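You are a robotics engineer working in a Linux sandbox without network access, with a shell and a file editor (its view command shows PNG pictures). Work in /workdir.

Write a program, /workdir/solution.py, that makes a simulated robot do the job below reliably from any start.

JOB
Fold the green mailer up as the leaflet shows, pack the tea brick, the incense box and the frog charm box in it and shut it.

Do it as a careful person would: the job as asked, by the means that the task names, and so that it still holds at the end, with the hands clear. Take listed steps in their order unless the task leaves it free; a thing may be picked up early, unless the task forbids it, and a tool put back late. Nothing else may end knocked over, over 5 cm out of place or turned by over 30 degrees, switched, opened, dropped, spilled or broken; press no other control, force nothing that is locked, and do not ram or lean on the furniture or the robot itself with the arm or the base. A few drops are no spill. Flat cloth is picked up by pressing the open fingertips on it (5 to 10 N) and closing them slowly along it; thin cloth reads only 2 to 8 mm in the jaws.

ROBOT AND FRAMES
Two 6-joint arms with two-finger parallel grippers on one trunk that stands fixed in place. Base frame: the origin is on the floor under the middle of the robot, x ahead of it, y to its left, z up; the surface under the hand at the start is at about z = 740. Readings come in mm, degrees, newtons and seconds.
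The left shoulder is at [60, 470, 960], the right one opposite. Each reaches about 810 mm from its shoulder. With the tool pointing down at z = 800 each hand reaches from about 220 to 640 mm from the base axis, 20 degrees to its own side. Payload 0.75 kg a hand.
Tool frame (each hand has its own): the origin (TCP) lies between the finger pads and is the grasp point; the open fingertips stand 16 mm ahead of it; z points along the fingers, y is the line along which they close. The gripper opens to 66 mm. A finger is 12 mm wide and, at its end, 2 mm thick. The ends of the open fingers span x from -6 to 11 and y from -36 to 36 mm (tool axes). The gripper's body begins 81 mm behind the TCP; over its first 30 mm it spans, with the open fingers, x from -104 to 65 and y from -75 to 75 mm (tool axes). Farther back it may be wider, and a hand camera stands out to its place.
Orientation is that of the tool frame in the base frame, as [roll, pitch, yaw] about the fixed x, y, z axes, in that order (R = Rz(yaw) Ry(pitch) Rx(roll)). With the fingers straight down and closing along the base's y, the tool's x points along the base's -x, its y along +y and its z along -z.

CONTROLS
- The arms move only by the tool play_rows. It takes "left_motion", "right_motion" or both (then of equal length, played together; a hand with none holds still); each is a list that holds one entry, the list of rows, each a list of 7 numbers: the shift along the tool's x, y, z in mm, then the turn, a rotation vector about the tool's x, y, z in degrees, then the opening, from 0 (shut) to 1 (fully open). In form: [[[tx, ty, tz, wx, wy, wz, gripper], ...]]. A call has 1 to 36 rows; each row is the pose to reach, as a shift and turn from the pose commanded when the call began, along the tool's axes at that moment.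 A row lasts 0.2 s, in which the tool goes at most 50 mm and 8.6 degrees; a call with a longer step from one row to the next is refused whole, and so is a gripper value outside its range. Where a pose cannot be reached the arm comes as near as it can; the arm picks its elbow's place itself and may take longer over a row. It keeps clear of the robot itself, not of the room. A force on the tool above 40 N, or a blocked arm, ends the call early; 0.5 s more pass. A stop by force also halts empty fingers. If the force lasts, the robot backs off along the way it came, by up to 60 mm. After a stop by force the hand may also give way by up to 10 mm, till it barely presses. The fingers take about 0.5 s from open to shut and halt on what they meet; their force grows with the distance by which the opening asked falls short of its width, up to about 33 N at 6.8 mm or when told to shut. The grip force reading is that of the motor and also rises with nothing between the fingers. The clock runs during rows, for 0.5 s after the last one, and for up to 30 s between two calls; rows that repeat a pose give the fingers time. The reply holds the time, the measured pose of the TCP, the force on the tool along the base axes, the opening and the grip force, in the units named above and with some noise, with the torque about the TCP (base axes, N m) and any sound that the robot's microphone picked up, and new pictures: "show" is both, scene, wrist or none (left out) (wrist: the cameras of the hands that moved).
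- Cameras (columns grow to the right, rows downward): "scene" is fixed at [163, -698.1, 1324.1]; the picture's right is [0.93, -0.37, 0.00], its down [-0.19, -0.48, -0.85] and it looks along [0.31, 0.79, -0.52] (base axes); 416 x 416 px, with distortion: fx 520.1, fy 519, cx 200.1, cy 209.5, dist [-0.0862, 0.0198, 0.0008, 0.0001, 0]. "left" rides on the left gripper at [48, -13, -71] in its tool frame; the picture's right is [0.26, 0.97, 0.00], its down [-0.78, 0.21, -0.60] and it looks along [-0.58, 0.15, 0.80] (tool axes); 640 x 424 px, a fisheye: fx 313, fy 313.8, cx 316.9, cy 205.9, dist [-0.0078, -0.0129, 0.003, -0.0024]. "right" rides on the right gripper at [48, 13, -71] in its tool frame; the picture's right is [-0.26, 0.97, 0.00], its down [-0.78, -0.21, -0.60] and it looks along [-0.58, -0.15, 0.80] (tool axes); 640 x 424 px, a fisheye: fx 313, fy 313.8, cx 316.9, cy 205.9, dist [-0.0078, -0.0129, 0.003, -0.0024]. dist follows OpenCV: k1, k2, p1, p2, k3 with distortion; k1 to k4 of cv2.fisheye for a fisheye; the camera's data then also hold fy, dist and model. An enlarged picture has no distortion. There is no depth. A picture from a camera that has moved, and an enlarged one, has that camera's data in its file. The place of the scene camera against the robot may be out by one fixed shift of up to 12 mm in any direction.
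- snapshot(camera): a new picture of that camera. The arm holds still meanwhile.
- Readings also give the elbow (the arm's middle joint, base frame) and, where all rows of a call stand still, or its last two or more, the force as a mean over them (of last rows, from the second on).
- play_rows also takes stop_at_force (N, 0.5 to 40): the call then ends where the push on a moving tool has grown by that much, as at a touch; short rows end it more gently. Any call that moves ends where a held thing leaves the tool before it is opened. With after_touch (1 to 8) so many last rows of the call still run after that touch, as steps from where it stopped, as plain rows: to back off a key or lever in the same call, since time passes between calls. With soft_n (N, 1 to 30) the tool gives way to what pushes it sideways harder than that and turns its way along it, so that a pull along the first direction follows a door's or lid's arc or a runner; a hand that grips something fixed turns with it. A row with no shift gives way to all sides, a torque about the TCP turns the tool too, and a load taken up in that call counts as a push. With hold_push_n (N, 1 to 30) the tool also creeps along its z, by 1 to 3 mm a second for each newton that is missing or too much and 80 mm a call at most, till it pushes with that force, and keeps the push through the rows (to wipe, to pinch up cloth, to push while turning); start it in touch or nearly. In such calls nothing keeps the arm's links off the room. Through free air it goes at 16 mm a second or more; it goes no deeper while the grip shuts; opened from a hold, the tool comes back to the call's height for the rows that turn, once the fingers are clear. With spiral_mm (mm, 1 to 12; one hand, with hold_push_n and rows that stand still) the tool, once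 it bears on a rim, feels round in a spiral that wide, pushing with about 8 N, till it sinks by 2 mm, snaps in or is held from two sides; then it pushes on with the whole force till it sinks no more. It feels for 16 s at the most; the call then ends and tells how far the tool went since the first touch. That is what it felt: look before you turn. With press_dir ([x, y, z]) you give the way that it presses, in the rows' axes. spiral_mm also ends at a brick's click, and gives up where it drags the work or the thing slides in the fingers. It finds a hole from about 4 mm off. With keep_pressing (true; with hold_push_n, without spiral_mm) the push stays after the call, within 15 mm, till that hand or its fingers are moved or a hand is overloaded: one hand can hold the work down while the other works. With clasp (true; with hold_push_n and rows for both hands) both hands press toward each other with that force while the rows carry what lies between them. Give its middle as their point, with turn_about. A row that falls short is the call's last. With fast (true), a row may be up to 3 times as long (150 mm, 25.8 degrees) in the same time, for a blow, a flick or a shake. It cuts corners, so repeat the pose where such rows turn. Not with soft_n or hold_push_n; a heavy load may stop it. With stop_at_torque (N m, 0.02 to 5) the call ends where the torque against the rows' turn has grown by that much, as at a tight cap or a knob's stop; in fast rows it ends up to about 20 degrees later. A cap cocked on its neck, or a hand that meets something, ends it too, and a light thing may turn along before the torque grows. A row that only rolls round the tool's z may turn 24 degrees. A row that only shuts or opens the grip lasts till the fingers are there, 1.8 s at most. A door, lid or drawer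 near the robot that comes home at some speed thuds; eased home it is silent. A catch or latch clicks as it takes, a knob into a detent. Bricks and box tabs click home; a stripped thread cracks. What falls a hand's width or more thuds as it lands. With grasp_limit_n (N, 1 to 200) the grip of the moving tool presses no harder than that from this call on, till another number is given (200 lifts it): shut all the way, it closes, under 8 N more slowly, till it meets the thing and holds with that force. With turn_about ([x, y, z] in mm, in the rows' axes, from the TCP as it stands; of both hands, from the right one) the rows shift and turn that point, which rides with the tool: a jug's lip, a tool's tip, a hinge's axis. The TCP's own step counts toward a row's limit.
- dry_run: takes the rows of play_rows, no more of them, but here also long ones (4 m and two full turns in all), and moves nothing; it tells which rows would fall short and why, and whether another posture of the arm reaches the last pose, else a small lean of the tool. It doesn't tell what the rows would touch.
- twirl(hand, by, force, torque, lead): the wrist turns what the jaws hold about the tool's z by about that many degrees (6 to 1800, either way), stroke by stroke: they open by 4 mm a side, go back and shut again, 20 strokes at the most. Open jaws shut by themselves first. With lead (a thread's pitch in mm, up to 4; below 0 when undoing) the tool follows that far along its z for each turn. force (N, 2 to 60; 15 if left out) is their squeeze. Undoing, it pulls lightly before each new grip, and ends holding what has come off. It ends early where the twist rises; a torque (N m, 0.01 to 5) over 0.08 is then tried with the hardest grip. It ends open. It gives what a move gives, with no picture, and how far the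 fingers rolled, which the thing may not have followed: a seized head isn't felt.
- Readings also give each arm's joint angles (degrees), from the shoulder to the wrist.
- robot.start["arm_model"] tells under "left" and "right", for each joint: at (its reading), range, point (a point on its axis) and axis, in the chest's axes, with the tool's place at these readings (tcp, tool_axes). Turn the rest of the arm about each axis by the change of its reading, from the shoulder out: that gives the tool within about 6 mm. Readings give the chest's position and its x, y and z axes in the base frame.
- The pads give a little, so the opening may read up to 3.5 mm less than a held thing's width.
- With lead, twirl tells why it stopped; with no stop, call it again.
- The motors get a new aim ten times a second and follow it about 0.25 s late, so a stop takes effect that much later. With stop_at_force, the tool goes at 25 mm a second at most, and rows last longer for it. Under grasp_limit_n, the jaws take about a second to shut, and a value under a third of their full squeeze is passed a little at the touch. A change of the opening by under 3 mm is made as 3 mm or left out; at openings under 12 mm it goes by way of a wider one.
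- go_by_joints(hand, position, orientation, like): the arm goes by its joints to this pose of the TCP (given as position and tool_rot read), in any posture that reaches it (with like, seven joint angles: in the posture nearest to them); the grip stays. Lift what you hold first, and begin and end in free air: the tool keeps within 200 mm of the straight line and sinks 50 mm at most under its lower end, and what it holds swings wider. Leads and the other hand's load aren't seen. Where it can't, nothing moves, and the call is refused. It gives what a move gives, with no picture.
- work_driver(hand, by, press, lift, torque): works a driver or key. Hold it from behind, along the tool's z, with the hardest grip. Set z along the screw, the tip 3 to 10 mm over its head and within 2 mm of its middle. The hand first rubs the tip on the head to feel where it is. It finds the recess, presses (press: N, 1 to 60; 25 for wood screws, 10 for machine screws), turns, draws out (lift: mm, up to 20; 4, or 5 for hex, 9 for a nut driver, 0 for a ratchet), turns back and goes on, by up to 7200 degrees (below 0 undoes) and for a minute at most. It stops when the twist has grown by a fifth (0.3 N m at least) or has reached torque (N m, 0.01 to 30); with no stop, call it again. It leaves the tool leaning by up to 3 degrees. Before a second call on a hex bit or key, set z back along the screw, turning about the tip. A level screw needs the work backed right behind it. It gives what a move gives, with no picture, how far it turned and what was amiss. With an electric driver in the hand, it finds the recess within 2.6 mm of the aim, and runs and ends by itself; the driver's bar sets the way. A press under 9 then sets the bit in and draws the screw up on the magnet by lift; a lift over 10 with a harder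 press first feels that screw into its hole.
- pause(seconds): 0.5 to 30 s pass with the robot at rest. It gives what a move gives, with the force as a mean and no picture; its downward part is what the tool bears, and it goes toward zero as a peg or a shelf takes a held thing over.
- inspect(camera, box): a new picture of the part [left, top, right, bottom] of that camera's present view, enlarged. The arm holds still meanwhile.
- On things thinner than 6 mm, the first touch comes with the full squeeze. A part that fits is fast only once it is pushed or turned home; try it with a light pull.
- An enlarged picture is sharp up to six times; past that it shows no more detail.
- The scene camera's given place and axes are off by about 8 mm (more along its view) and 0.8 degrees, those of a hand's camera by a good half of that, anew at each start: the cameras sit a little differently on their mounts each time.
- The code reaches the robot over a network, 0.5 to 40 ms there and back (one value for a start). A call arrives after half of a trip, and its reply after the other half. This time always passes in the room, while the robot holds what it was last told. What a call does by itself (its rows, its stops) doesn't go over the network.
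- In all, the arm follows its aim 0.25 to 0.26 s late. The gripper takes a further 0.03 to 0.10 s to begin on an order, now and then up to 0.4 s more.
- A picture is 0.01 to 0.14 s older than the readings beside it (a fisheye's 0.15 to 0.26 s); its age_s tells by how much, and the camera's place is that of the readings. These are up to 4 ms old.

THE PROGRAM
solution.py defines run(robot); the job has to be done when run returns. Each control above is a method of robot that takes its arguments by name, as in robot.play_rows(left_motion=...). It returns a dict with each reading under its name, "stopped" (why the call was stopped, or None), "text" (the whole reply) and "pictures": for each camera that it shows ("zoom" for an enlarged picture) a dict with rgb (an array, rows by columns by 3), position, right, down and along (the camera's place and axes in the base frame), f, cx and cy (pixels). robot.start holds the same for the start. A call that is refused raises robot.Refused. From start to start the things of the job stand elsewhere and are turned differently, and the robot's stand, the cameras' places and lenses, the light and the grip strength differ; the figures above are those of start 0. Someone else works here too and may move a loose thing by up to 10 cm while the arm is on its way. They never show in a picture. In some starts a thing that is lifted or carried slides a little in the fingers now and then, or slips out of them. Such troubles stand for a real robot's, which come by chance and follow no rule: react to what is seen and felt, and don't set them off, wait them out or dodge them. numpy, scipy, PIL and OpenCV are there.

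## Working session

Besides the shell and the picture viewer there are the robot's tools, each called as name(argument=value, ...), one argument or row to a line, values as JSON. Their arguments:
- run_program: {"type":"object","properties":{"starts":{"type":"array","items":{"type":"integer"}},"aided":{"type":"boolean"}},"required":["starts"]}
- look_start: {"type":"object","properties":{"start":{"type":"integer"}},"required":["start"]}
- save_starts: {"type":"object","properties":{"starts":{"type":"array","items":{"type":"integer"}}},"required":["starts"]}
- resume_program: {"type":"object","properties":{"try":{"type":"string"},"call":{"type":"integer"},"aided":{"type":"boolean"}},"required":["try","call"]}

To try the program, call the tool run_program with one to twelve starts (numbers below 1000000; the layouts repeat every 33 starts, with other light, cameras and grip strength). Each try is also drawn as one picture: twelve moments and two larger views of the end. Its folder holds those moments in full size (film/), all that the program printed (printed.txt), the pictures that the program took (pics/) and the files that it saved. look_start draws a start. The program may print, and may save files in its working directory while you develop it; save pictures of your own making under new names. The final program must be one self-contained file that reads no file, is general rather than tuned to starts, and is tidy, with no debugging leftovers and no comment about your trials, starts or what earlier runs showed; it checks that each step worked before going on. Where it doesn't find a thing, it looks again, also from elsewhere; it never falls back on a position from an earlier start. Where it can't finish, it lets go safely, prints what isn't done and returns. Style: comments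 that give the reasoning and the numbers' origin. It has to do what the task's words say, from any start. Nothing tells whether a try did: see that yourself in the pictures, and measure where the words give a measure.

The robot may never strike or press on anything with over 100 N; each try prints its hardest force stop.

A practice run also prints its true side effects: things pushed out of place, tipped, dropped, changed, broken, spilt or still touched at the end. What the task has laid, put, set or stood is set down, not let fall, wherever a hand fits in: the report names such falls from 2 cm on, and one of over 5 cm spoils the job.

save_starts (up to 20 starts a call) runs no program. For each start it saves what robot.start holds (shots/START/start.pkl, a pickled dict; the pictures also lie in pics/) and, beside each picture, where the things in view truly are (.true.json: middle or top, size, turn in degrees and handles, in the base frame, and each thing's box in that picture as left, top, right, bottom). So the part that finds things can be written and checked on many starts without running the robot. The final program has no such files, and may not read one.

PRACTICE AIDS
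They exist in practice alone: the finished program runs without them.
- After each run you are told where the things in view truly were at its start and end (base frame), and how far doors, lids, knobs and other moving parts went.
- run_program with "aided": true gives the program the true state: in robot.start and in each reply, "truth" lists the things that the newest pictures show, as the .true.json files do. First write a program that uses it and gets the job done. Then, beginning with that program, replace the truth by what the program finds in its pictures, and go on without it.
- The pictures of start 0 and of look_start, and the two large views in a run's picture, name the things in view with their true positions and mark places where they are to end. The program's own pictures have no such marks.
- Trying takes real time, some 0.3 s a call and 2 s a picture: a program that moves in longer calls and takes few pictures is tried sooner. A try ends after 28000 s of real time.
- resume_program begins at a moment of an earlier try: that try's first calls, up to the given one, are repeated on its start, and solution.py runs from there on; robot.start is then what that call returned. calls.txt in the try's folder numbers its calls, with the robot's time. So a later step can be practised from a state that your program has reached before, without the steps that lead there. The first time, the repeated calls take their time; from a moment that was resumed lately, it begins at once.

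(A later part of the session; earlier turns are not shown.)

```bash
cd /workdir/src; cat z_dev.py dry.py t1.py t2.py t3.py mk.sh; cat ../dev/tr.sh ../dev/v.sh
```

```text
import pickle, time, traceback
from PIL import Image
np.set_printoptions(precision=1, suppress=True, linewidth=200)
TRUE={'front wall':'front','back wall':'back','lid':'lid','tuck flap':'tuck'}
for _w,_s in(('left',1),('right',-1)):
    for _a,_b in(('front ear','front ear'),('back ear','back ear'),('lid wing','wing'),('outer wall','side'),('wall top','top'),('inner wall','inner')): TRUE[f'{_w} {_a}']=(_b,_s)
def short(k): return k if isinstance(k,str) else ''.join(w[0] for w in k[0].split()).upper()+'-+'[k[1]>0]
def fm(v,k=0): return ' '.join(f'%.{k}f'%x for x in v)
class Dev(Job):
    def __init__(s,robot):
        super().__init__(robot); s.log=[]; s.T={}; s.n=0; s.k=0; s.off=np.zeros(3); s.t=0
        if 'STATE' in globals():
            st=min(map(pickle.loads,STATE),key=lambda st:sum(norm(a.q-st['arms'][k]['q'])+norm(a.shoulder-st['arms'][k]['shoulder'])+100*abs(st['rest'].get('t',0)-robot.start['time']) for k,a in s.arms.items()))
            for k,a in s.arms.items(): a.__dict__.update(st['arms'][k])
            s.__dict__.update(st['rest']); s.mailer=Mailer(*st['mailer']); s.face(s.side); s.stirred=True
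            for i,v in zip(s.items,st.get('items',[])): i.at,i.yaw=v
        s.note(robot.start,'start')
    def say(s,*w):
        with open('trace.txt','a') as f: print(s.n,*[round(x,1) if isinstance(x,float) else x for x in w],file=f)
    def mark(s,name):
        m=s.mailer
        st={'arms':{k:a.__dict__ for k,a in s.arms.items()},'mailer':(m.x,m.y,m.yaw,m.folds),'rest':{k:v for k,v in s.__dict__.items() if k not in('robot','arms','own','other','mailer','log','items')},'items':[(i.at,i.yaw) for i in s.items]}
        pickle.dump(st,open(f'state_{name}.pkl','wb')); open('marks.txt','a').write(f'{name} {s.n}\n'); s.say('== mark',name,'t',s.t)
    def note(s,r,control):
        for t in r.get('truth') or []: s.T[t['name'].replace('green mailer ','')]=dict(t,n=s.n)
        m=s.mailer; s.t=r.get('time',s.t)
        s.log.append(dict(r,control=control,n=s.n,side=s.side,off=s.off,mailer=m and (m.x,m.y,m.yaw,dict(m.folds)),items=[(i.at,i.yaw) for i in s.items],arm={k:dict(q=a.q,goal=a.goal,gap=a.gap,errors=a.errors,grip=a.grip,sent=a.sent,push=a.push) for k,a in s.arms.items()}))
    def call(s,control,**kw):
        try: r=super().call(control,**kw)
        except s.robot.Refused as e: s.n+=1; s.say('! refused',control,str(e)[:200]); raise
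        s.n+=1; s.note(r,control)
        odd=[l for l in r['text'].split('\n') if not l.startswith(('left_','right_','chest','time')) and 'joints allow' not in l and 'stops so far' not in l and l.strip()]
        if odd and control=='play_rows': s.say('!',str(odd)[:250])
        return r
    def true_place(s):
        t=s.T['green mailer']; A=[(0,0)]; B=[t['centre'][:2]]
        for n,xy in(('front wall',(-50.5,0)),('back wall',(50.5,0)),('left outer wall',(0,88.3)),('right outer wall',(0,-88.3))):
            if n in s.T and s.T[n]['n']==t['n']: A.append(xy); B.append(s.T[n]['pivot'][:2])
        A=np.array(A,float);B=np.array(B,float)
        return least_squares(lambda x:np.r_[(A@rz(x[2])[:2,:2].T+x[:2]-B).ravel(),wrap(x[2]-t['yaw']-90)],[*B[0],wrap(t['yaw']+90)]).x
    def true_folds(s,age=99999): return {k:s.T[n]['now'] for n,k in TRUE.items() if n in s.T and s.T[n]['n']>=s.n-age}
    def tie(s):
        p=s.true_place(); m=s.mailer; d=m.yaw-p[2]; s.off=np.r_[vec(m.x,m.y)-rz(d)[:2,:2]@p[:2],d]; s.say('tie',p,s.off)
    def cheat(s):
        p=s.true_place(); xy=rz(s.off[2])[:2,:2]@p[:2]+s.off[:2]; s.mailer=Mailer(*xy,p[2]+s.off[2],{**s.mailer.folds,**s.true_folds(1)})
    def see_mailer(s,views):
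        s.log[-1]['use']=('mailer',len(views)); n=s.n; expected=dict(s.mailer.folds); s.cheat(); known=s.true_folds(); new=s.true_folds(1)
        for k in PANELS:
            if k!='base' and k not in new and abs(expected[k]-known.get(k,0))>3:
                arms=sorted((v[0] for v in views),key=lambda a:a.sign!=(s.side if isinstance(k,str) else k[1])); A,o=s.mailer.placements()[k]
                for a in arms:
                    s.zoom(a,s.frame.T@(A@PANELS[k][3].mean(0)+o-s.mailer.origin),25); new.update(s.true_folds(0))
                    if k in new: break
        s.mailer=s.mailer.changed(new); s.log[-1-(s.n-n)]['folds']=new; s.stirred=False
    def peek(s,tag=''):
        if not s.T: return
        if tag in('stood','over','down','pulled',12,21,27): s.zoom(s.own,None)
        t=s.T['green mailer']; F=s.frame.T; a=s.own; o=s.other; p=s.true_place()
        s.say('  ',tag,'at',fm(s.where(a).at),'miss',fm(s.where(a).at-s.aim(a).at,1),'F',fm(F@a.force),'gap',a.gap,'| oF',fm(F@o.force),'| m',fm((*p,t['tilt']),1),s.changes())
    def zoom(s,a,point,half=60):
        tcp,R=a.pose(a.q); p=s.mailer.origin+s.frame@(s.where(a).at if point is None else point)
        cam=dict(position=tcp+R@vec(48,-13*a.sign,-71),right=R@vec(.26*a.sign,.97,0),down=R@vec(-.78,.21*a.sign,-.6),along=R@vec(-.58,.15*a.sign,.8),f=313,cx=317,cy=206,model='fisheye',dist=[0,0,0,0])
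        u,v=np.clip(project(cam,p)[0],(half,half),(640-half,424-half)); s.call('inspect',camera=a.name,box=[int(u-half),int(v-half),int(u+half),int(v+half)])
    def true_item(s,item):
        t=s.T[item.name]; item.at=np.r_[rz(s.off[2])[:2,:2]@t['centre'][:2]+s.off[:2],t['foot_top_z'][0]]; item.yaw=t['yaw']+s.off[2]; s.things[item.name]=item.cloud()
    def see_items(s,view):
        s.log[-1]['use']=('items',)
        for i in s.items:
            if i.name in s.T: s.true_item(i)
    def look_at(s,item,arm): s.photo(arm); s.log[-1]['use']=('item',item.name); s.true_item(item)
    def peek_arm(s,a,tag):
        if not s.T: return
        p=s.true_place()
        its=[f"{i.name[:3]} {fm(rz(-p[2])@(vec(*t['centre'])-vec(*p[:2],TABLE)))} {wrap(2*(t['yaw']-p[2]))/2:.0f}/{t['tilt']}" for i in s.items for t in[s.T[i.name]] if t['n']==s.n]
        s.say('  ',tag,'at',fm(s.where(a).at),'miss',fm(s.where(a).at-s.aim(a).at,1),'F',fm(s.frame.T@a.force),'gap',a.gap,'| m',fm(p,1),*its)
    def changes(s):
        seen=s.__dict__.setdefault('seen',{}); new={k:v for k,v in s.true_folds().items() if abs(v-seen.get(k,0))>1.5}; seen.update(new)
        return ' '.join(f'{short(k)}={v:.0f}' for k,v in new.items())
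    def report(s,*w): s.say('    ',*w)
    def report_stage(s,what,stage,tried):
        m=s.mailer; s.say('#',what,s.side,'stage',stage,tried,'m',fm((m.x,m.y,m.yaw)),s.changes())
    def report_trouble(s,e): s.say('TROUBLE',repr(e)[:200],[f'{f.name}:{f.lineno}' for f in traceback.extract_tb(e.__traceback__)][1:7])
    def save(s):
        pickle.dump(s.log,open('log.pkl','wb'))
def run(robot):
    b=Dev(robot)
    try: trial(b); print('END',b.n,b.t)
    except Exception as e:
        b.report_trouble(e); print('FAIL',b.n,repr(e)[:200]); b.save(); b.recover()
    finally: b.save()
# [L=layout] dry.py trial.py : runs a trial without the robot, printing margins per move
import pickle,glob,sys,time,os
open('/workdir/tmp/all%d.py'%os.getpid(),'w').write(src:=''.join(open(f).read() for f in sorted(glob.glob('/workdir/src/[a-s]_*.py'))+['/workdir/src/z_dev.py']+sys.argv[1:2]))
os.rename('/workdir/tmp/all%d.py'%os.getpid(),'/workdir/tmp/all.py')
exec(compile(src,'/workdir/tmp/all.py','exec'))
LAY=pickle.load(open('/workdir/tmp/lay.pkl','rb')); V=int(os.environ.get('V',1))
class Fake:
    start=pickle.load(open('/workdir/shots/14/start.pkl','rb'))
    class Refused(Exception): pass
class Dry(Dev):
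    def __init__(s,L):
        super().__init__(Fake); s.T={}; s.lay=LAY[L]; t=s.lay['green mailer']; s.mailer=Mailer(*t['centre'][:2],wrap(t['yaw']+90)); s.acc={}; s.rows=0
        if 'M' in os.environ: s.mailer=Mailer(*eval(os.environ['M']))
        for a in s.arms.values(): a.goal=a.q=a.sent=s.PARK.copy()
    def call(s,c,**k):
        for a in s.arms.values():
            a.q=a.goal.copy(); a.force=-a.push; a.gap=a.grip*66 or (s.want if k.get('grasp_limit_n')==8 or a.load else 55 if k.get('grasp_limit_n',9)<=3 else 0)
        s.locked|={s.side} if s.own.push[2]<-20 and s.aim(s.own).at[2]>65 and s.fold(('side',1))>85 else set(); s.t+=.5+.2*max([len(v[0]) for n,v in k.items() if n.endswith('motion')]+[0]); s.n+=1
        return {'stopped':None,'text':''}
    def photo(s,a): pass
    def by_joints(s,a,q): a.goal=a.q=a.sent=q.copy()
    def play(s,tr,**o):
        for a,rows in tr.items():
            ot=s.arms[-a.sign]; O=hand_points(*ot.pose(ot.goal),ot.grip)
            for q,g,_ in rows:
                p,R=a.pose(q); P=hand_points(p,R,g)
                v=[a.ease(q),deck_distance(P),hand_distance(p,R,g,O) if len(tr)==1 else 60,P[-len(BODY_POINTS):,2].min()-TABLE,leaflet_distance(P),np.abs(P[P[:,2]<TABLE+45,1]).max(initial=0)*-1]
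                s.acc[a.name]=np.minimum(s.acc.get(a.name,[999]*6),v)
        super().play(tr,**o)
    def say(s,*w):
        if V or w[0] in('TROUBLE',) or str(w[1:2])=="('aside',)": print(*[round(x,1) if isinstance(x,float) else x for x in w])
    def report_stage(s,what,stage,tried):
        if s.acc: s.say('      ease/deck/hand/table/leaf/low y',*[f"{h} {v.round().astype(int)}" for h,v in s.acc.items()]); s.acc={}
        s.say('#',what,s.side,stage,tried,'t',s.t)
    def peek(s,tag=''):
        if V>1: s.report_stage(tag,'','')
    def see_mailer(s,v): pass
    def see_items(s,v): pass
    def mark(s,n): pass
    def look_at(s,i,a): s.want=i.size[1]; s.things[i.name]=i.cloud()
    def drag(s,i): a=i.at; super().drag(i); print('drag',i.name,fm(i.at[:2]-a[:2]))
    def true_item(s,i):
        t=s.lay[i.name]; i.at,i.yaw=vec(*t['centre'][:2],TABLE),t['yaw']; s.things[i.name]=i.cloud()
    def tie(s): pass
    def survey(s): pass
for L in eval(os.environ.get('L','22')+','):
    t=time.time(); b=Dry(L)
    try: trial(b); r='ok'
    except Trouble as e: b.report_trouble(e); r='FAIL'
    print('layout',L,r,'cpu %.0f'%(time.time()-t),'sim %.0f'%b.t,'calls',b.n,flush=True)
def trial(b):
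    b.survey(); b.tie()
    for i in b.items: b.true_item(i)
    b.mark('cal')
    for step in(b.make_room,b.raise_walls,b.fold_ears,b.make_sides,b.pack,b.close_lid):
        step(); b.mark(step.__name__)
def trial(b):
    if not b.T and 'STATE' not in globals():
        b.mailer=Mailer(*SQUARE_PLACE,{'front':70,'back':76,'lid':0,'tuck':15,**{(w+' ear',s):92 for w in('front','back') for s in(1,-1)}}); b.station=SQUARE_PLACE
    for step in(b.make_sides,b.pack,b.close_lid)[:3 if b.T else 1]:
        step(); b.mark(step.__name__)
def trial(b):
    b.mailer=Mailer(*SQUARE_PLACE,{'front':90,'back':85,'lid':0,'tuck':15,**{(w+' ear',s):90 for w in('front','back') for s in(1,-1)}}); b.station=SQUARE_PLACE
    cloud=b.mailer.cloud([k for k in PANELS if k not in('lid','tuck',('wing',1))])
    for at,g,ts in (((-12,80,56),.25,[(t,l) for t in(0,-6,-12) for l in(28,35,42)]),((38,85,9),.14,[(t,l) for t in(-30,-38,-44) for l in(0,8)])):
        for t,l in ts:
            p=Pose(at,turn(t*Y)@upright(180,0,l),g); a=b.to_base(p); P=hand_points(*a,g)
            print(t,l,'lid %.0f deck %.0f low %.0f'%(hand_distance(*a,g,cloud),deck_distance(P),P[-len(BODY_POINTS):,2].min()-TABLE),[(fm(q),round(b.own.ease(q))) for q in b.own.postures(*a)])
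#!/bin/bash
# mk.sh trial.py  (ST=run/name embeds the marked states of those runs);  mk.sh alone builds the final program
cd /workdir/src; cat [a-s]_*.py > ../solution.py
if [ -n "$1" ]; then
  if [ -n "$ST" ]; then python3 - >> ../solution.py <<PY
import glob,sys,os
run,name='$ST'.split('/')
if name[0]=='@':
    import pickle
    for r in run.split(','):
      for d in glob.glob(f'/workdir/runs/{r}*'):
        L=pickle.load(open(d+'/log.pkl','rb')); n=int(name[1:]); e=[x for x in L if x['n']==n][0]
        st=pickle.load(open((glob.glob(d+'/state_*.pkl') or [os.environ['BASE']])[0],'rb'))
        for k in(1,-1): st['arms'][k].update(e['arm'][k])
        st['mailer']=e['mailer']; st['rest'].update(n=n,side=e['side'],T={},seen={}); pickle.dump(st,open(f'{d}/state_{name}.pkl','wb')); open(d+'/marks.txt','a').write(f'{name} {n}\\n')
F=[f for r in run.split(',') for f in sorted(glob.glob(f'/workdir/runs/{r}*/state_{name}.pkl'))]
print('STATE=',[open(f,'rb').read() for f in F])
for f in F: d=os.path.dirname(f); print(os.path.basename(d),[l.strip() for l in open(d+'/marks.txt') if l.split()[0]==name],file=sys.stderr)
PY
  fi
  cat z_dev.py "$@" >> ../solution.py
fi
python3 -m py_compile ../solution.py
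#!/bin/bash
# tr.sh run_start [pattern]: compact trace
sed -E 's/ \| m [-0-9.]+ [-0-9.]+ [-0-9.]+ 0\.0/ |/; s/raising the side walls and rolling them in/sides/' /workdir/runs/$1/trace.txt | grep -vE "stops so far|  press \[|choose|  pin \[" | grep -E "${2:-.}" | cut -c1-${W:-170}
#!/bin/bash
# v.sh cols width pattern : sheet of the newest run's saved views
d=$(ls -d /workdir/runs/* | tail -1); [ -n "$RUN" ] && d=$(ls -d /workdir/runs/$RUN*|tail -1); cols=$1; w=$2; shift 2
f=""; for p in "$@"; do f="$f $(ls $d/$p)"; done
python3 /workdir/dev/sheet.py $cols $w $f
```

```bash
cd /workdir; for s in 2 10 19; do echo "=== $s"; W=150 dev/tr.sh 087_start$s | sed -n '/mark fold_ears/,/mark make_sides/p' | head -48; done
```

```text
=== 2
292 == mark fold_ears t 833.2
292 # standing the back wall up -1 stage 0 [0] m 416 2 4 
292 # sliding the mailer into place -1 stage 0 [0] m 416 2 4 
295      slide [  0. 175.   4.] [ 0.  0. -1.]
296      slide [   0. -175.    4.] [ 0.  0. -1.]
300    slid at -6 173 4 miss 1.5 -0.6 0.4 F 8 -2 13 gap 0.0 | oF 9 0 14 | 
305 # sliding the mailer into place 1 stage 1 [1] m 398 -0 1 
316    there at 44 117 114 miss 2.2 0.7 0.9 F 4 -1 -1 gap 0.0 | oF -0 -1 25 | back=93 lid=3 W-=9
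321 # standing the back wall up -1 stage 1 [1] m 400 -2 1 back=86 lid=2 W-=2
321 # sides 1 stage 0 [0, 0, 0] m 400 -2 1 
339    loaded at 22 207 5 miss -0.9 3.2 -0.4 F -5 16 9 gap 40.3 | oF 2 -6 26 | 
340    up at 14 153 66 miss -8.4 -10.4 -3.7 F -2 0 -2 gap 4.4 | oF -1 -9 23 | I+=27
347 # sides 1 stage 1 [1, 0, 0] m 401 -2 0 
358    cam at -10 149 51 miss 0.4 2.6 -0.1 F -2 4 0 gap 46.2 | oF -1 -2 20 | S+=7 T+=10 I+=58
359    pinched at -9 166 56 miss 0.9 -1.9 0.2 F 2 -2 -0 gap 1.9 | oF -2 -2 21 | S+=14 I+=56
361    pulled at -11 114 108 miss -1.3 2.1 -5.0 F -4 1 -8 gap 1.9 | oF 0 0 24 | S+=69 T+=-0 I+=21
368 # sides 1 stage 2 [1, 1, 0] m 401 -1 1 S+=39 I+=30
379    front held at -22 209 244 miss -0.1 -0.6 1.1 F 1 0 -1 gap 63.6 | oF -2 -0 11 | front=89 back=84 S+=32
384    stood at -11 94 74 miss -0.1 2.4 -1.6 F -0 3 2 gap 31.1 | oF -1 -1 11 | FE+=96 BE+=93 S+=91 T+=17 I+=49
385 ! ['stopped in row 36 (left hand): the held thing left the tool; the commanded pose is now the measured one']
389    over at 0 83 17 miss 2.5 -1.2 4.0 F -0 2 -0 gap 14.8 | oF 2 1 13 | FE+=90 BE+=89 T+=70 I+=107
391 ! ['heard: click']
392    down at 0 85 14 miss 2.3 -0.3 0.5 F 5 -5 16 gap 8.9 | oF 2 1 11 | back=88 T+=82 I+=99
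405    12 at 0 83 73 miss 0.4 -0.2 3.0 F 2 -2 12 gap 0.0 | oF 1 1 11 | T+=84 I+=95
407    21 at 0 83 72 miss 0.3 -0.0 2.2 F 2 2 16 gap 0.0 | oF 2 1 12 | T+=91 I+=88
419 # sides 1 stage 3 [1, 1, 1] m 402 0 2 
419 == mark side1 t 1167.0
419 # sides -1 stage 0 [0, 0, 0] m 402 0 2 
432    loaded at 20 207 4 miss -1.0 3.6 -0.1 F -0 13 11 gap 40.0 | oF -0 -6 24 | 
433    up at 17 158 63 miss -4.1 -4.7 -4.5 F -0 5 2 gap 4.1 | oF -0 -7 24 | S-=13 T-=16 I-=61
439 # sides -1 stage 1 [1, 0, 0] m 403 0 3 S-=0 T-=8 I-=30
451    cam at -10 148 52 miss 0.2 1.7 0.6 F 1 2 0 gap 46.2 | oF 2 3 27 | S-=7 T-=12 I-=58
452    pinched at -9 166 56 miss 1.2 -1.3 -0.3 F 3 -3 0 gap 1.9 | oF 2 2 27 | S-=13 I-=55
454    pulled at -10 114 108 miss 0.4 1.7 -5.0 F 4 -2 -5 gap 1.9 | oF 2 3 26 | S-=69 T-=2 I-=19
461 # sides -1 stage 2 [1, 1, 0] m 403 -1 2 S-=38 T-=3 I-=30
470    front held at -52 210 226 miss 0.5 -0.1 1.2 F 1 -0 -0 gap 65.9 | oF -0 -0 10 | front=90 S-=32
475    stood at -11 93 75 miss 0.1 2.2 -1.2 F 1 4 2 gap 30.0 | oF 0 -2 11 | S-=90 T-=15 I-=48
476 ! ['stopped in row 36 (right hand): the held thing left the tool; the commanded pose is now the measured one']
480    over at -0 83 18 miss 2.0 -1.4 5.4 F 0 -1 0 gap 14.8 | oF -0 -1 11 | FE-=90 T-=70 I-=107
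482 ! ['heard: click']
483    down at 1 84 16 miss 2.9 -0.5 2.2 F 4 -2 17 gap 8.9 | oF -1 -1 11 | T-=81 I-=99
496    12 at -1 83 73 miss -0.5 -0.0 3.3 F -1 1 10 gap 0.0 | oF 0 -1 11 | back=89
498    21 at -0 83 72 miss -0.4 -0.4 2.3 F -0 -1 16 gap 0.0 | oF 0 1 12 | T-=90 I-=90
508 # sides -1 stage 3 [1, 1, 1] m 402 0 3 
508 == mark side-1 t 1369.0
508 == mark make_sides t 1369.0
=== 10
313 == mark fold_ears t 892.6
313 # standing the back wall up -1 stage 0 [0] m 411 0 1 
325    there at 45 118 116 miss 2.7 1.8 2.8 F 2 -0 -0 gap 0.0 | oF -2 -3 26 | back=93 lid=4 W-=12
330 # standing the back wall up -1 stage 1 [1] m 412 -0 1 back=87 lid=2 W-=1
330 # sides 1 stage 0 [0, 0, 0] m 412 -0 1 
348    loaded at 21 205 5 miss -1.1 3.0 -0.3 F -2 14 15 gap 42.5 | oF -0 -6 21 | 
349    up at 16 158 64 miss -5.4 -4.7 -4.6 F -3 8 1 gap 3.4 | oF 1 -6 23 | S+=12 T+=16 I+=61
356 # sides 1 stage 1 [1, 0, 0] m 413 -3 0 S+=0 T+=3 I+=30
358    cam at -9 148 50 miss 0.7 2.1 -0.7 F -2 3 -1 gap 46.6 | oF 0 0 22 | S+=7 T+=12 I+=58
359    pinched at -9 166 56 miss 0.6 -2.0 0.2 F 3 -3 -0 gap 1.9 | oF 1 1 24 | S+=14 I+=54
367    pulled at -11 114 107 miss -0.9 2.0 -5.7 F 5 -5 -6 gap 1.8 | oF 3 4 22 | S+=71 T+=1 I+=18
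373 # sides 1 stage 2 [1, 1, 0] m 412 -1 1 S+=33 T+=3 I+=30
384    front held at -44 212 234 miss 0.5 1.4 1.3 F 0 -0 -0 gap 65.9 | oF -1 3 11 | front=89 back=84
389    stood at -10 92 75 miss 1.3 0.9 -0.5 F 2 1 2 gap 30.2 | oF -2 1 12 | BE+=91 S+=90 T+=14 I+=48
390 ! ['stopped in row 36 (left hand): the held thing left the tool; the commanded pose is now the measured one']
394    over at -1 83 18 miss 1.3 -1.1 5.0 F -0 -0 1 gap 14.8 | oF -1 1 10 | FE+=90 BE+=89 T+=70 I+=107
396 ! ['heard: click']
397    down at -1 85 12 miss 0.8 -0.3 -1.8 F 4 -5 15 gap 9.0 | oF 1 1 11 | back=88 T+=81 I+=99
410    12 at 2 84 73 miss 1.9 0.8 2.8 F 2 -0 10 gap 0.0 | oF 1 1 11 | 
412    21 at 2 84 72 miss 1.7 1.5 2.3 F 2 0 16 gap 0.0 | oF 0 1 11 | T+=86 I+=94
424 # sides 1 stage 3 [1, 1, 1] m 408 0 1 
424 == mark side1 t 1182.3
424 # sides -1 stage 0 [0, 0, 0] m 408 0 1 
439    loaded at 22 205 7 miss -1.6 4.4 -1.7 F -1 13 13 gap 46.0 | oF -2 -10 24 | 
440    up at 19 150 68 miss -4.7 -9.4 -3.8 F 2 2 0 gap 8.1 | oF -1 -10 25 | S-=13 T-=16 I-=68
447 # sides -1 stage 1 [1, 0, 0] m 408 1 2 S-=0 T-=8 I-=31
458    cam at -10 148 51 miss -0.3 1.5 0.4 F -3 2 1 gap 46.5 | oF 4 2 20 | S-=6 T-=11 I-=60
459    pinched at -10 166 57 miss 0.4 -1.3 0.8 F 2 -2 -1 gap 1.9 | oF 2 2 21 | S-=14 I-=56
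461    pulled at -11 113 110 miss -1.4 0.6 -3.6 F -2 1 -7 gap 1.9 | oF 1 1 24 | S-=70 T-=1 I-=18
468 # sides -1 stage 2 [1, 1, 0] m 408 0 1 S-=38 T-=3 I-=31
477    front held at -48 207 238 miss -1.0 -0.1 0.6 F 0 -1 0 gap 66.0 | oF -2 -2 12 | S-=32
482    stood at -11 93 76 miss 0.2 2.3 0.5 F -3 2 2 gap 31.5 | oF -1 -0 12 | BE-=90 S-=90 T-=13 I-=50
483 ! ['stopped in row 36 (right hand): the held thing left the tool; the commanded pose is now the measured one']
487    over at 0 84 17 miss 2.3 -0.3 4.3 F 0 1 0 gap 15.6 | oF -3 -6 14 | FE-=90 T-=70 I-=107
489 ! ['heard: click']
490    down at -0 86 10 miss 1.9 1.1 -4.0 F 4 -3 14 gap 9.0 | oF -4 -5 14 | front=91 T-=80 I-=100
503    12 at 0 84 73 miss 0.4 0.6 3.2 F 1 0 11 gap 0.0 | oF -2 -2 14 | back=89
505    21 at 1 84 72 miss 0.5 1.0 1.9 F 0 1 20 gap 0.0 | oF -1 -2 12 | T-=95 I-=85
515 # sides -1 stage 3 [1, 1, 1] m 405 1 1 
515 == mark side-1 t 1395.8
515 == mark make_sides t 1395.8
=== 19
313 == mark fold_ears t 900.5
313 # standing the back wall up -1 stage 0 [0] m 411 5 1 
325    there at 45 117 116 miss 3.0 1.0 3.0 F -0 1 -0 gap 0.0 | oF 1 -0 27 | back=93 lid=3 W-=8
330 # standing the back wall up -1 stage 1 [1] m 411 3 1 back=86 W-=2
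330 # sides 1 stage 0 [0, 0, 0] m 411 3 1 
348    loaded at 19 205 6 miss -1.5 2.3 -0.5 F -3 14 9 gap 44.9 | oF 5 -1 32 | 
349    up at 18 153 71 miss -1.8 -10.1 1.4 F 6 -1 2 gap 22.3 | oF 3 -5 32 | T+=10 I+=79
355 # sides 1 stage 1 [1, 0, 0] m 411 3 0 T+=1 I+=38
357    cam at -9 149 50 miss 0.6 2.3 -0.9 F 0 1 -1 gap 45.8 | oF 1 1 30 | S+=4 T+=7 I+=68
358    pinched at -10 168 54 miss 0.4 0.3 -1.7 F 3 -3 -1 gap 2.2 | oF 1 1 30 | S+=10 I+=63
360    pulled at -10 113 111 miss -0.4 0.7 -2.4 F -1 1 -6 gap 2.2 | oF 1 1 31 | S+=71 T+=-1 I+=21
366 # sides 1 stage 2 [1, 1, 0] m 411 3 0 S+=33 T+=1 I+=36
377    front held at -46 203 243 miss -0.8 -0.1 -0.3 F 2 -1 -1 gap 66.0 | oF -1 -0 12 | front=92 back=85 lid=1
382    stood at -11 91 76 miss -0.5 0.1 0.5 F 0 2 1 gap 31.7 | oF -1 -2 12 | BE+=91 S+=90 T+=9 I+=58
385    over at -1 83 17 miss 1.0 -1.3 4.8 F -1 2 1 gap 15.8 | oF -1 -3 13 | FE+=90 T+=47 I+=125
388    down at -1 86 13 miss 0.6 0.9 -1.2 F 4 -4 14 gap 8.9 | oF -1 -1 12 | T+=61 I+=119
397 # sides 1 stage 2 [1, 1, 1] m 411 3 0 BE+=89 S+=52 T+=32 I+=79
401    stood at -8 60 87 miss 5.9 -2.1 15.9 F -2 4 10 gap 65.8 | oF 0 -1 13 | FE+=94 BE+=134 S+=64 T+=44 I+=73
402 ! ['stopped in row 15 (left hand): the force on the tool passed its limit at 40 N (the readings are from after the stop); the commanded pose is no
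404 TROUBLE Trouble('a move was cut short: stopped in row 15 (left hand): the force on the tool passed its limit at 40 N (the readings are from after 
419 # sides 1 stage 2 [1, 1, 2] m 414 3 -0 front=86 BE+=89 S+=51 T+=32 I+=78
419 # sliding the mailer into place 1 stage 0 [0] m 414 3 -0 
419 TROUBLE Trouble('the blank lies out of reach') ['<lambda>:1627', 'slide:1030']
419 # sliding the mailer into place 1 stage 0 [1] m 414 3 -0 
419 TROUBLE Trouble('the blank lies out of reach') ['<lambda>:1627', 'slide:1030']
419 # sliding the mailer into place 1 stage 0 [2] m 414 3 -0 
419 TROUBLE Trouble('the blank lies out of reach') ['<lambda>:1627', 'slide:1030']
419 # sliding the mailer into place 1 stage 0 [3] m 414 3 -0 
419 TROUBLE Trouble('the blank lies out of reach') ['<lambda>:1627', 'slide:1030']
419 # sliding the mailer into place 1 stage 0 [4] m 414 3 -0 
419 TROUBLE Trouble('the blank lies out of reach') ['<lambda>:1627', 'slide:1030']
419 # sliding the mailer into place 1 stage 0 [5] m 414 3 -0 
419 TROUBLE Trouble('sliding the mailer into place') ['keep_in_place:1638', 'place_blank:1627', 'achieve:1609']
419 # sides 1 stage 2 [1, 1, 3] m 414 3 -0 
419 TROUBLE Trouble('sides') ['trial:1836', 'make_sides:1687', 'achieve:1609']
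```

```bash
cd /workdir; for s in 4 21 28; do echo "=== $s"; W=150 dev/tr.sh 087_start$s | sed -n '/mark fold_ears/,/mark make_sides/p' | grep -vE "sliding|slide|out of reach" | head -40; done
```

```text
=== 4
279 == mark fold_ears t 787.1
279 # standing the back wall up -1 stage 0 [0] m 414 -1 1 
287    slid at -14 176 4 miss 2.0 0.4 0.1 F 8 -2 14 gap 0.0 | oF 7 -1 15 | 
303    there at 45 117 115 miss 2.6 0.8 2.2 F 4 -1 -0 gap 0.0 | oF 1 1 26 | back=93 lid=4 W-=10
308 # standing the back wall up -1 stage 1 [1] m 399 -0 1 back=86 lid=2 W-=2
308 # sides 1 stage 0 [0, 0, 0] m 399 -0 1 
327    loaded at 23 205 6 miss 0.1 3.2 -0.6 F -1 13 14 gap 46.4 | oF 2 -3 30 | 
328    up at 15 150 67 miss -8.3 -11.1 -2.8 F 1 -3 -1 gap 10.6 | oF 2 -3 29 | I+=26
335 # sides 1 stage 1 [1, 0, 0] m 399 -0 0 
337 ! ['stopped in row 21 (left hand): the force on the tool passed its limit at 40 N (the readings are from after the stop); the commanded pose is no
339 TROUBLE Trouble('a move was cut short: stopped in row 21 (left hand): the force on the tool passed its limit at 40 N (the readings are from after 
351 # sides 1 stage 1 [1, 1, 0] m 401 -9 -1 
360    cam at -12 147 50 miss -1.7 0.6 -0.8 F -1 1 -0 gap 46.5 | oF 3 6 20 | T+=-2 I+=18
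361    pinched at -9 168 56 miss 1.3 -0.6 0.9 F 1 -1 -1 gap 0.0 | oF 4 5 20 | 
363    pulled at -10 113 114 miss -0.3 0.1 0.8 F -1 0 -1 gap 0.0 | oF 4 4 19 | 
370 # sides 1 stage 2 [1, 2, 0] m 402 -8 -1 
383    front held at -21 218 254 miss -0.2 -0.3 1.4 F 1 -1 -0 gap 65.9 | oF -1 3 11 | front=91 back=84
389    stood at -14 90 73 miss -3.3 -1.5 -3.0 F -1 1 -1 gap 30.6 | oF -0 1 12 | 
392    over at -1 84 15 miss 1.4 0.0 2.1 F 3 -4 -0 gap 14.4 | oF -0 2 12 | FE+=90
395    down at -1 86 13 miss 0.8 1.0 -0.6 F 5 -2 17 gap 2.3 | oF 1 4 10 | 
411    12 at -3 86 63 miss -2.8 3.1 -6.6 F 1 -1 1 gap 0.0 | oF 0 0 13 | 
413    21 at -8 91 50 miss -7.7 8.4 -19.7 F 1 -1 3 gap 0.0 | oF -0 1 13 | 
415    27 at -10 93 45 miss -9.6 10.0 -24.9 F 0 1 4 gap 0.0 | oF -0 0 13 | FE+=94
423 # sides 1 stage 2 [1, 2, 1] m 399 -10 -2 
427    stood at -14 62 69 miss -0.7 0.7 -1.4 F 3 -2 -1 gap 65.7 | oF 1 1 13 | 
429    over at -1 84 14 miss 1.5 -0.8 2.0 F 2 -3 -0 gap 14.8 | oF -0 -0 12 | FE+=90
432    down at -1 86 14 miss 1.3 1.3 0.2 F 5 -2 18 gap 2.3 | oF 2 3 10 | 
448    12 at -4 86 63 miss -4.1 3.0 -7.2 F -1 1 1 gap 0.0 | oF 1 0 12 | 
450    21 at -6 88 57 miss -6.0 5.2 -13.3 F -1 1 6 gap 0.0 | oF 1 2 10 | 
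452    27 at -6 88 56 miss -5.7 5.3 -13.7 F 2 -2 17 gap 0.0 | oF 2 3 10 | 
460 # sides 1 stage 2 [1, 2, 2] m 399 -10 -2 
464    stood at -15 62 69 miss -1.8 0.7 -1.5 F 0 1 -1 gap 65.9 | oF -0 -0 12 | 
466    over at -2 84 14 miss 0.6 -0.5 1.8 F -1 0 -0 gap 14.8 | oF -0 1 12 | 
469    down at -1 86 14 miss 1.3 0.7 -0.1 F 6 -3 17 gap 2.3 | oF 1 4 9 | 
485    12 at -3 84 65 miss -2.9 1.4 -4.8 F 1 -0 2 gap 0.0 | oF -1 -1 13 | 
487    21 at -6 89 57 miss -5.7 5.8 -13.2 F 1 1 8 gap 0.0 | oF 2 2 10 | 
489    27 at -5 89 57 miss -5.4 6.1 -13.5 F -1 1 14 gap 0.0 | oF 1 3 10 | FE+=88
497 # sides 1 stage 2 [1, 2, 3] m 399 -10 -2 
497 TROUBLE Trouble('sides') ['trial:1836', 'make_sides:1687', 'achieve:1609']
=== 21
307 == mark fold_ears t 896.7
307 # standing the back wall up -1 stage 0 [0] m 403 0 1 
319    there at 43 116 115 miss 0.9 0.4 2.0 F 2 -0 0 gap 0.0 | oF 2 2 21 | back=93 lid=3 W-=8
324 # standing the back wall up -1 stage 1 [1] m 404 -0 1 back=87 lid=2 W-=2
324 # sides 1 stage 0 [0, 0, 0] m 404 -0 1 
342    loaded at 20 207 5 miss -1.6 3.7 -0.3 F -6 15 9 gap 38.9 | oF 4 -1 24 | 
343    up at 17 158 64 miss -5.0 -5.3 -3.0 F 0 5 -1 gap 3.6 | oF 3 -4 24 | S+=16 T+=30 I+=42
349 # sides 1 stage 1 [1, 0, 0] m 405 0 1 S+=0 T+=10 I+=18
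351    cam at -9 148 51 miss 0.5 1.9 -0.1 F 0 1 -1 gap 46.1 | oF 0 -0 24 | S+=12 T+=25 I+=36
352    pinched at -10 162 57 miss -0.2 -5.8 1.5 F 1 -4 0 gap 2.0 | oF 1 1 24 | S+=20 T+=23 I+=35
354    pulled at -14 113 103 miss -4.3 0.7 -10.3 F 0 -2 -12 gap 1.9 | oF -1 1 25 | m 399.6 3.8 2.2 1.0 S+=70 T+=7 I+=12
359 # sides 1 stage 2 [1, 1, 0] m 403 2 2 S+=33 T+=11 I+=19
370    front held at -34 205 227 miss 0.1 0.7 1.2 F -0 -0 0 gap 66.0 | oF 1 3 10 | front=90 back=85
375    stood at -11 92 74 miss -0.3 1.3 -1.6 F 0 4 1 gap 31.6 | oF 0 1 10 | S+=90 T+=28 I+=30
376 ! ['stopped in row 36 (left hand): the held thing left the tool; the commanded pose is now the measured one']
380    over at 0 83 18 miss 2.3 -1.5 5.0 F -0 1 0 gap 14.5 | oF -2 -1 12 | FE+=90 T+=70 I+=109
382 ! ['heard: click']
383    down at -4 85 7 miss -2.5 -0.3 -7.0 F 4 -8 10 gap 9.2 | oF -2 -0 11 | back=88 T+=81 I+=99
396    12 at 0 83 72 miss 0.2 0.3 2.3 F 1 -1 10 gap 0.0 | oF 0 1 11 | I+=97
398    21 at 0 84 71 miss 0.3 0.8 1.3 F 0 1 16 gap 0.0 | oF -1 0 10 | T+=93 I+=86
410 # sides 1 stage 3 [1, 1, 1] m 405 2 3 
410 == mark side1 t 1180.5
410 # sides -1 stage 0 [0, 0, 0] m 405 2 3 
423    loaded at 22 207 6 miss -0.2 5.5 -0.2 F -1 15 11 gap 44.4 | oF -1 -9 22 | 
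424    up at 16 153 65 miss -7.0 -8.4 -4.5 F 0 1 0 gap 2.7 | oF 1 -7 24 | S-=33 T-=26 I-=21
429 # sides -1 stage 1 [1, 0, 0] m 405 3 3 W-=-0 S-=10 T-=15 I-=9
440    cam at -10 134 65 miss -0.2 0.6 0.4 F -2 1 -1 gap 45.7 | oF -1 0 27 | S-=8 T-=7
441    pinched at -10 162 68 miss 0.4 -1.5 0.4 F -1 0 -1 gap 0.0 | oF -1 -0 27 | I-=6
443    pulled at -9 112 114 miss 0.6 -0.7 0.7 F 1 -1 -1 gap 0.0 | oF -1 0 28 | 
450 # sides -1 stage 2 [1, 1, 0] m 405 2 3 
461    front held at -69 209 222 miss 0.5 0.3 1.1 F -0 -0 -1 gap 63.6 | oF -1 -1 11 | 
467    stood at -14 90 74 miss -3.3 -1.6 -1.8 F -3 3 -2 gap 31.5 | oF -2 -2 12 | 
470    over at -2 84 14 miss 0.2 -0.5 1.2 F -0 1 -0 gap 14.3 | oF -1 -1 11 | 
473    down at -3 90 6 miss -0.7 4.6 -8.3 F 3 -1 12 gap 2.6 | oF 1 0 9 | back=90 FE-=88 BE-=90
489    12 at -3 85 64 miss -2.8 2.4 -6.2 F -0 -0 2 gap 0.0 | oF -0 -1 12 | lid=-1 FE-=90
491    21 at -5 89 56 miss -4.6 6.1 -13.9 F 1 -0 7 gap 0.0 | oF 1 1 10 | 
493    27 at -4 89 56 miss -4.5 5.8 -14.4 F 3 -3 17 gap 0.0 | oF 1 2 9 | 
501 # sides -1 stage 2 [1, 1, 1] m 404 2 3 
505    stood at -14 61 70 miss -0.6 -0.6 -0.3 F -0 1 -1 gap 66.0 | oF -0 -0 12 | 
507    over at -1 84 14 miss 0.8 -0.2 1.9 F 1 -0 0 gap 14.3 | oF 0 -0 11 | FE-=93 BE-=92
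=== 28
332 == mark fold_ears t 955.3
332 # standing the back wall up -1 stage 0 [0] m 412 5 3 
343    there at 44 116 116 miss 2.2 0.3 2.6 F -0 -0 -0 gap 0.0 | oF -1 1 27 | back=93 lid=3 W-=7
346 # standing the back wall up -1 stage 1 [1] m 412 4 3 back=87 lid=2 W-=2
346 # sides 1 stage 0 [0, 0, 0] m 412 4 3 
365    loaded at 19 207 2 miss -2.6 3.6 -0.6 F -4 14 8 gap 35.6 | oF 2 -5 30 | 
366    up at 13 153 64 miss -8.4 -10.1 -2.5 F -1 1 -0 gap 2.0 | oF 1 -4 30 | I+=28
373 # sides 1 stage 1 [1, 0, 0] m 413 4 3 
375    cam at -9 148 51 miss 0.5 1.4 0.4 F 1 1 -0 gap 46.6 | oF 2 1 29 | S+=8 T+=10 I+=57
376    pinched at -10 164 57 miss 0.2 -3.6 0.9 F 3 -7 0 gap 2.0 | oF 1 2 29 | S+=15 I+=55
378    pulled at -11 115 107 miss -0.9 2.5 -6.5 F -2 1 -14 gap 2.0 | oF -1 -0 32 | S+=68 T+=0 I+=21
384 # sides 1 stage 2 [1, 1, 0] m 412 4 3 S+=31 I+=29
395    front held at -58 212 215 miss 0.6 -0.4 1.3 F -0 -1 0 gap 66.0 | oF 2 1 10 | front=91 back=85
400    stood at -12 92 75 miss -0.7 0.7 -1.0 F 1 3 2 gap 31.2 | oF -0 0 11 | S+=90 T+=13 I+=48
401 ! ['stopped in row 36 (left hand): the held thing left the tool; the commanded pose is now the measured one']
405    over at -1 82 18 miss 0.8 -2.9 5.8 F -0 -0 1 gap 15.6 | oF -1 -2 11 | FE+=90 T+=70 I+=107
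408    down at -1 82 17 miss 0.8 -2.8 2.5 F 5 -8 16 gap 8.8 | oF 0 0 9 | T+=78 I+=102
419 ! ['heard: click']
421    12 at -0 82 72 miss -0.0 -0.6 1.9 F 0 0 9 gap 0.0 | oF -0 -0 10 | T+=80 I+=99
423    21 at -0 82 71 miss -0.2 -1.0 1.4 F 2 -2 16 gap 0.0 | oF 0 1 11 | T+=84 I+=95
435 # sides 1 stage 3 [1, 1, 1] m 411 6 3 back=88
435 == mark side1 t 1226.3
435 # sides -1 stage 0 [0, 0, 0] m 411 6 3 
449    loaded at 21 207 3 miss -0.5 5.0 -0.4 F -1 14 12 gap 44.9 | oF 4 2 30 | 
450    up at 16 153 64 miss -6.0 -8.2 -3.6 F 3 3 1 gap 6.8 | oF 3 -1 28 | S-=19 T-=32 I-=41
455 # sides -1 stage 1 [1, 0, 0] m 411 7 4 S-=4 T-=19 I-=17
466    cam at -2 139 73 miss 8.0 -3.1 17.1 F 1 -0 16 gap 45.8 | oF -1 -2 29 | T-=12 I-=88
467    pinched at -4 166 70 miss 5.5 -0.7 9.5 F -1 2 3 gap 0.0 | oF -1 -2 29 | S-=-0 I-=73
475    pulled at -10 113 113 miss 0.2 0.8 -0.4 F 1 -1 -1 gap 0.0 | oF 2 5 22 | I-=44
482 # sides -1 stage 2 [1, 1, 0] m 413 13 5 
526 # sides 1 stage 3 [1, 1, 1] m 413 13 5 
526 == mark side-1 t 1394.9
526 == mark make_sides t 1394.9
```

```bash
cd /workdir; for d in runs/087_start*; do s=${d#runs/}; W=150 dev/tr.sh $s | sed -n '/mark fold_ears/,/mark make_sides/p' | grep -E "loaded|  up at|stage 1 \[1, 0|stage 0 \[1" | sed -E 's/\| oF[^|]*\|//' | tr -s ' ' | paste -sd' ' | sed -E 's/[0-9]+ loaded/\nL/g; s/[0-9]+ up at/U/g; s/[0-9]+ # sides//g; s/ m [-0-9]+ [-0-9]+ [-0-9]+//g; s/miss/m/g' | sed "1s/^/$s/" | cut -c1-190; done
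```

```text
087_start10
L at 21 205 5 m -1.1 3.0 -0.3 F -2 14 15 gap 42.5  U 16 158 64 m -5.4 -4.7 -4.6 F -3 8 1 gap 3.4 S+=12 T+=16 I+=61  1 stage 1 [1, 0, 0] S+=0 T+=3 I+=30 
L at 22 205 7 m -1.6 4.4 -1.7 F -1 13 13 gap 46.0  U 19 150 68 m -4.7 -9.4 -3.8 F 2 2 0 gap 8.1 S-=13 T-=16 I-=68  -1 stage 1 [1, 0, 0] S-=0 T-=8 I-=31
087_start12
L at 22 206 4 m -1.0 4.6 -0.6 F -4 17 12 gap 43.3  U 16 150 64 m -7.4 -11.4 -4.2 F 2 -3 0 gap 14.1 I+=30  1 stage 1 [1, 0, 0] 
087_start14
L at 20 206 5 m -1.8 3.5 -0.9 F -4 14 8 gap 40.4  U 15 158 63 m -6.8 -3.9 -5.4 F -1 5 1 gap 3.8 S+=16 T+=17 I+=55  1 stage 1 [1, 0, 0] S+=0 T+=4 I+=26 
L at 22 206 4 m -1.1 4.5 -0.6 F -5 15 7 gap 41.5  U 18 157 64 m -4.9 -4.1 -4.0 F -0 7 2 gap 3.1 S-=14 T-=18 I-=55  -1 stage 1 [1, 0, 0] S-=0 T-=10 I-=26
087_start19
L at 19 205 6 m -1.5 2.3 -0.5 F -3 14 9 gap 44.9  U 18 153 71 m -1.8 -10.1 1.4 F 6 -1 2 gap 22.3 T+=10 I+=79  1 stage 1 [1, 0, 0] T+=1 I+=38 419 # sliding the mailer into place 1 stage 0 [1]
087_start2
L at 22 207 5 m -0.9 3.2 -0.4 F -5 16 9 gap 40.3  U 14 153 66 m -8.4 -10.4 -3.7 F -2 0 -2 gap 4.4 I+=27  1 stage 1 [1, 0, 0]  
L at 20 207 4 m -1.0 3.6 -0.1 F -0 13 11 gap 40.0  U 17 158 63 m -4.1 -4.7 -4.5 F -0 5 2 gap 4.1 S-=13 T-=16 I-=61  -1 stage 1 [1, 0, 0] S-=0 T-=8 I-=30
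087_start21
L at 20 207 5 m -1.6 3.7 -0.3 F -6 15 9 gap 38.9  U 17 158 64 m -5.0 -5.3 -3.0 F 0 5 -1 gap 3.6 S+=16 T+=30 I+=42  1 stage 1 [1, 0, 0] S+=0 T+=10 I+=18 
L at 22 207 6 m -0.2 5.5 -0.2 F -1 15 11 gap 44.4  U 16 153 65 m -7.0 -8.4 -4.5 F 0 1 0 gap 2.7 S-=33 T-=26 I-=21  -1 stage 1 [1, 0, 0] W-=-0 S-=10 T-=15 I-=9
087_start25
L at 20 206 5 m -1.3 3.7 -0.6 F -1 14 12 gap 40.9  U 16 149 70 m -6.0 -12.7 1.7 F -1 0 -0 gap 13.9 I+=40  1 stage 1 [1, 0, 0] 
087_start28
L at 19 207 2 m -2.6 3.6 -0.6 F -4 14 8 gap 35.6  U 13 153 64 m -8.4 -10.1 -2.5 F -1 1 -0 gap 2.0 I+=28  1 stage 1 [1, 0, 0]  
L at 21 207 3 m -0.5 5.0 -0.4 F -1 14 12 gap 44.9  U 16 153 64 m -6.0 -8.2 -3.6 F 3 3 1 gap 6.8 S-=19 T-=32 I-=41  -1 stage 1 [1, 0, 0] S-=4 T-=19 I-=17 494 # sliding the mailer into place 1
087_start31
L at 21 208 6 m -0.7 3.6 -0.3 F -3 14 14 gap 41.5 lid=1 U 14 152 67 m -7.5 -11.2 -3.4 F 0 -1 -1 gap 9.2 I+=26  1 stage 1 [1, 0, 0]  
L at 22 206 5 m -0.2 3.0 -0.5 F 0 12 9 gap 47.3  U 18 152 71 m -4.7 -10.8 1.4 F -1 1 0 gap 19.0 I-=39  -1 stage 1 [1, 0, 0] 
087_start4
L at 23 205 6 m 0.1 3.2 -0.6 F -1 13 14 gap 46.4  U 15 150 67 m -8.3 -11.1 -2.8 F 1 -3 -1 gap 10.6 I+=26  1 stage 1 [1, 0, 0] 
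087_start5
L at 22 207 4 m -0.2 5.0 -0.5 F -1 15 12 gap 37.9  U 14 151 63 m -8.4 -11.1 -4.2 F 4 -3 -1 gap 12.2 I+=31  1 stage 1 [1, 0, 0] 
087_start8
```

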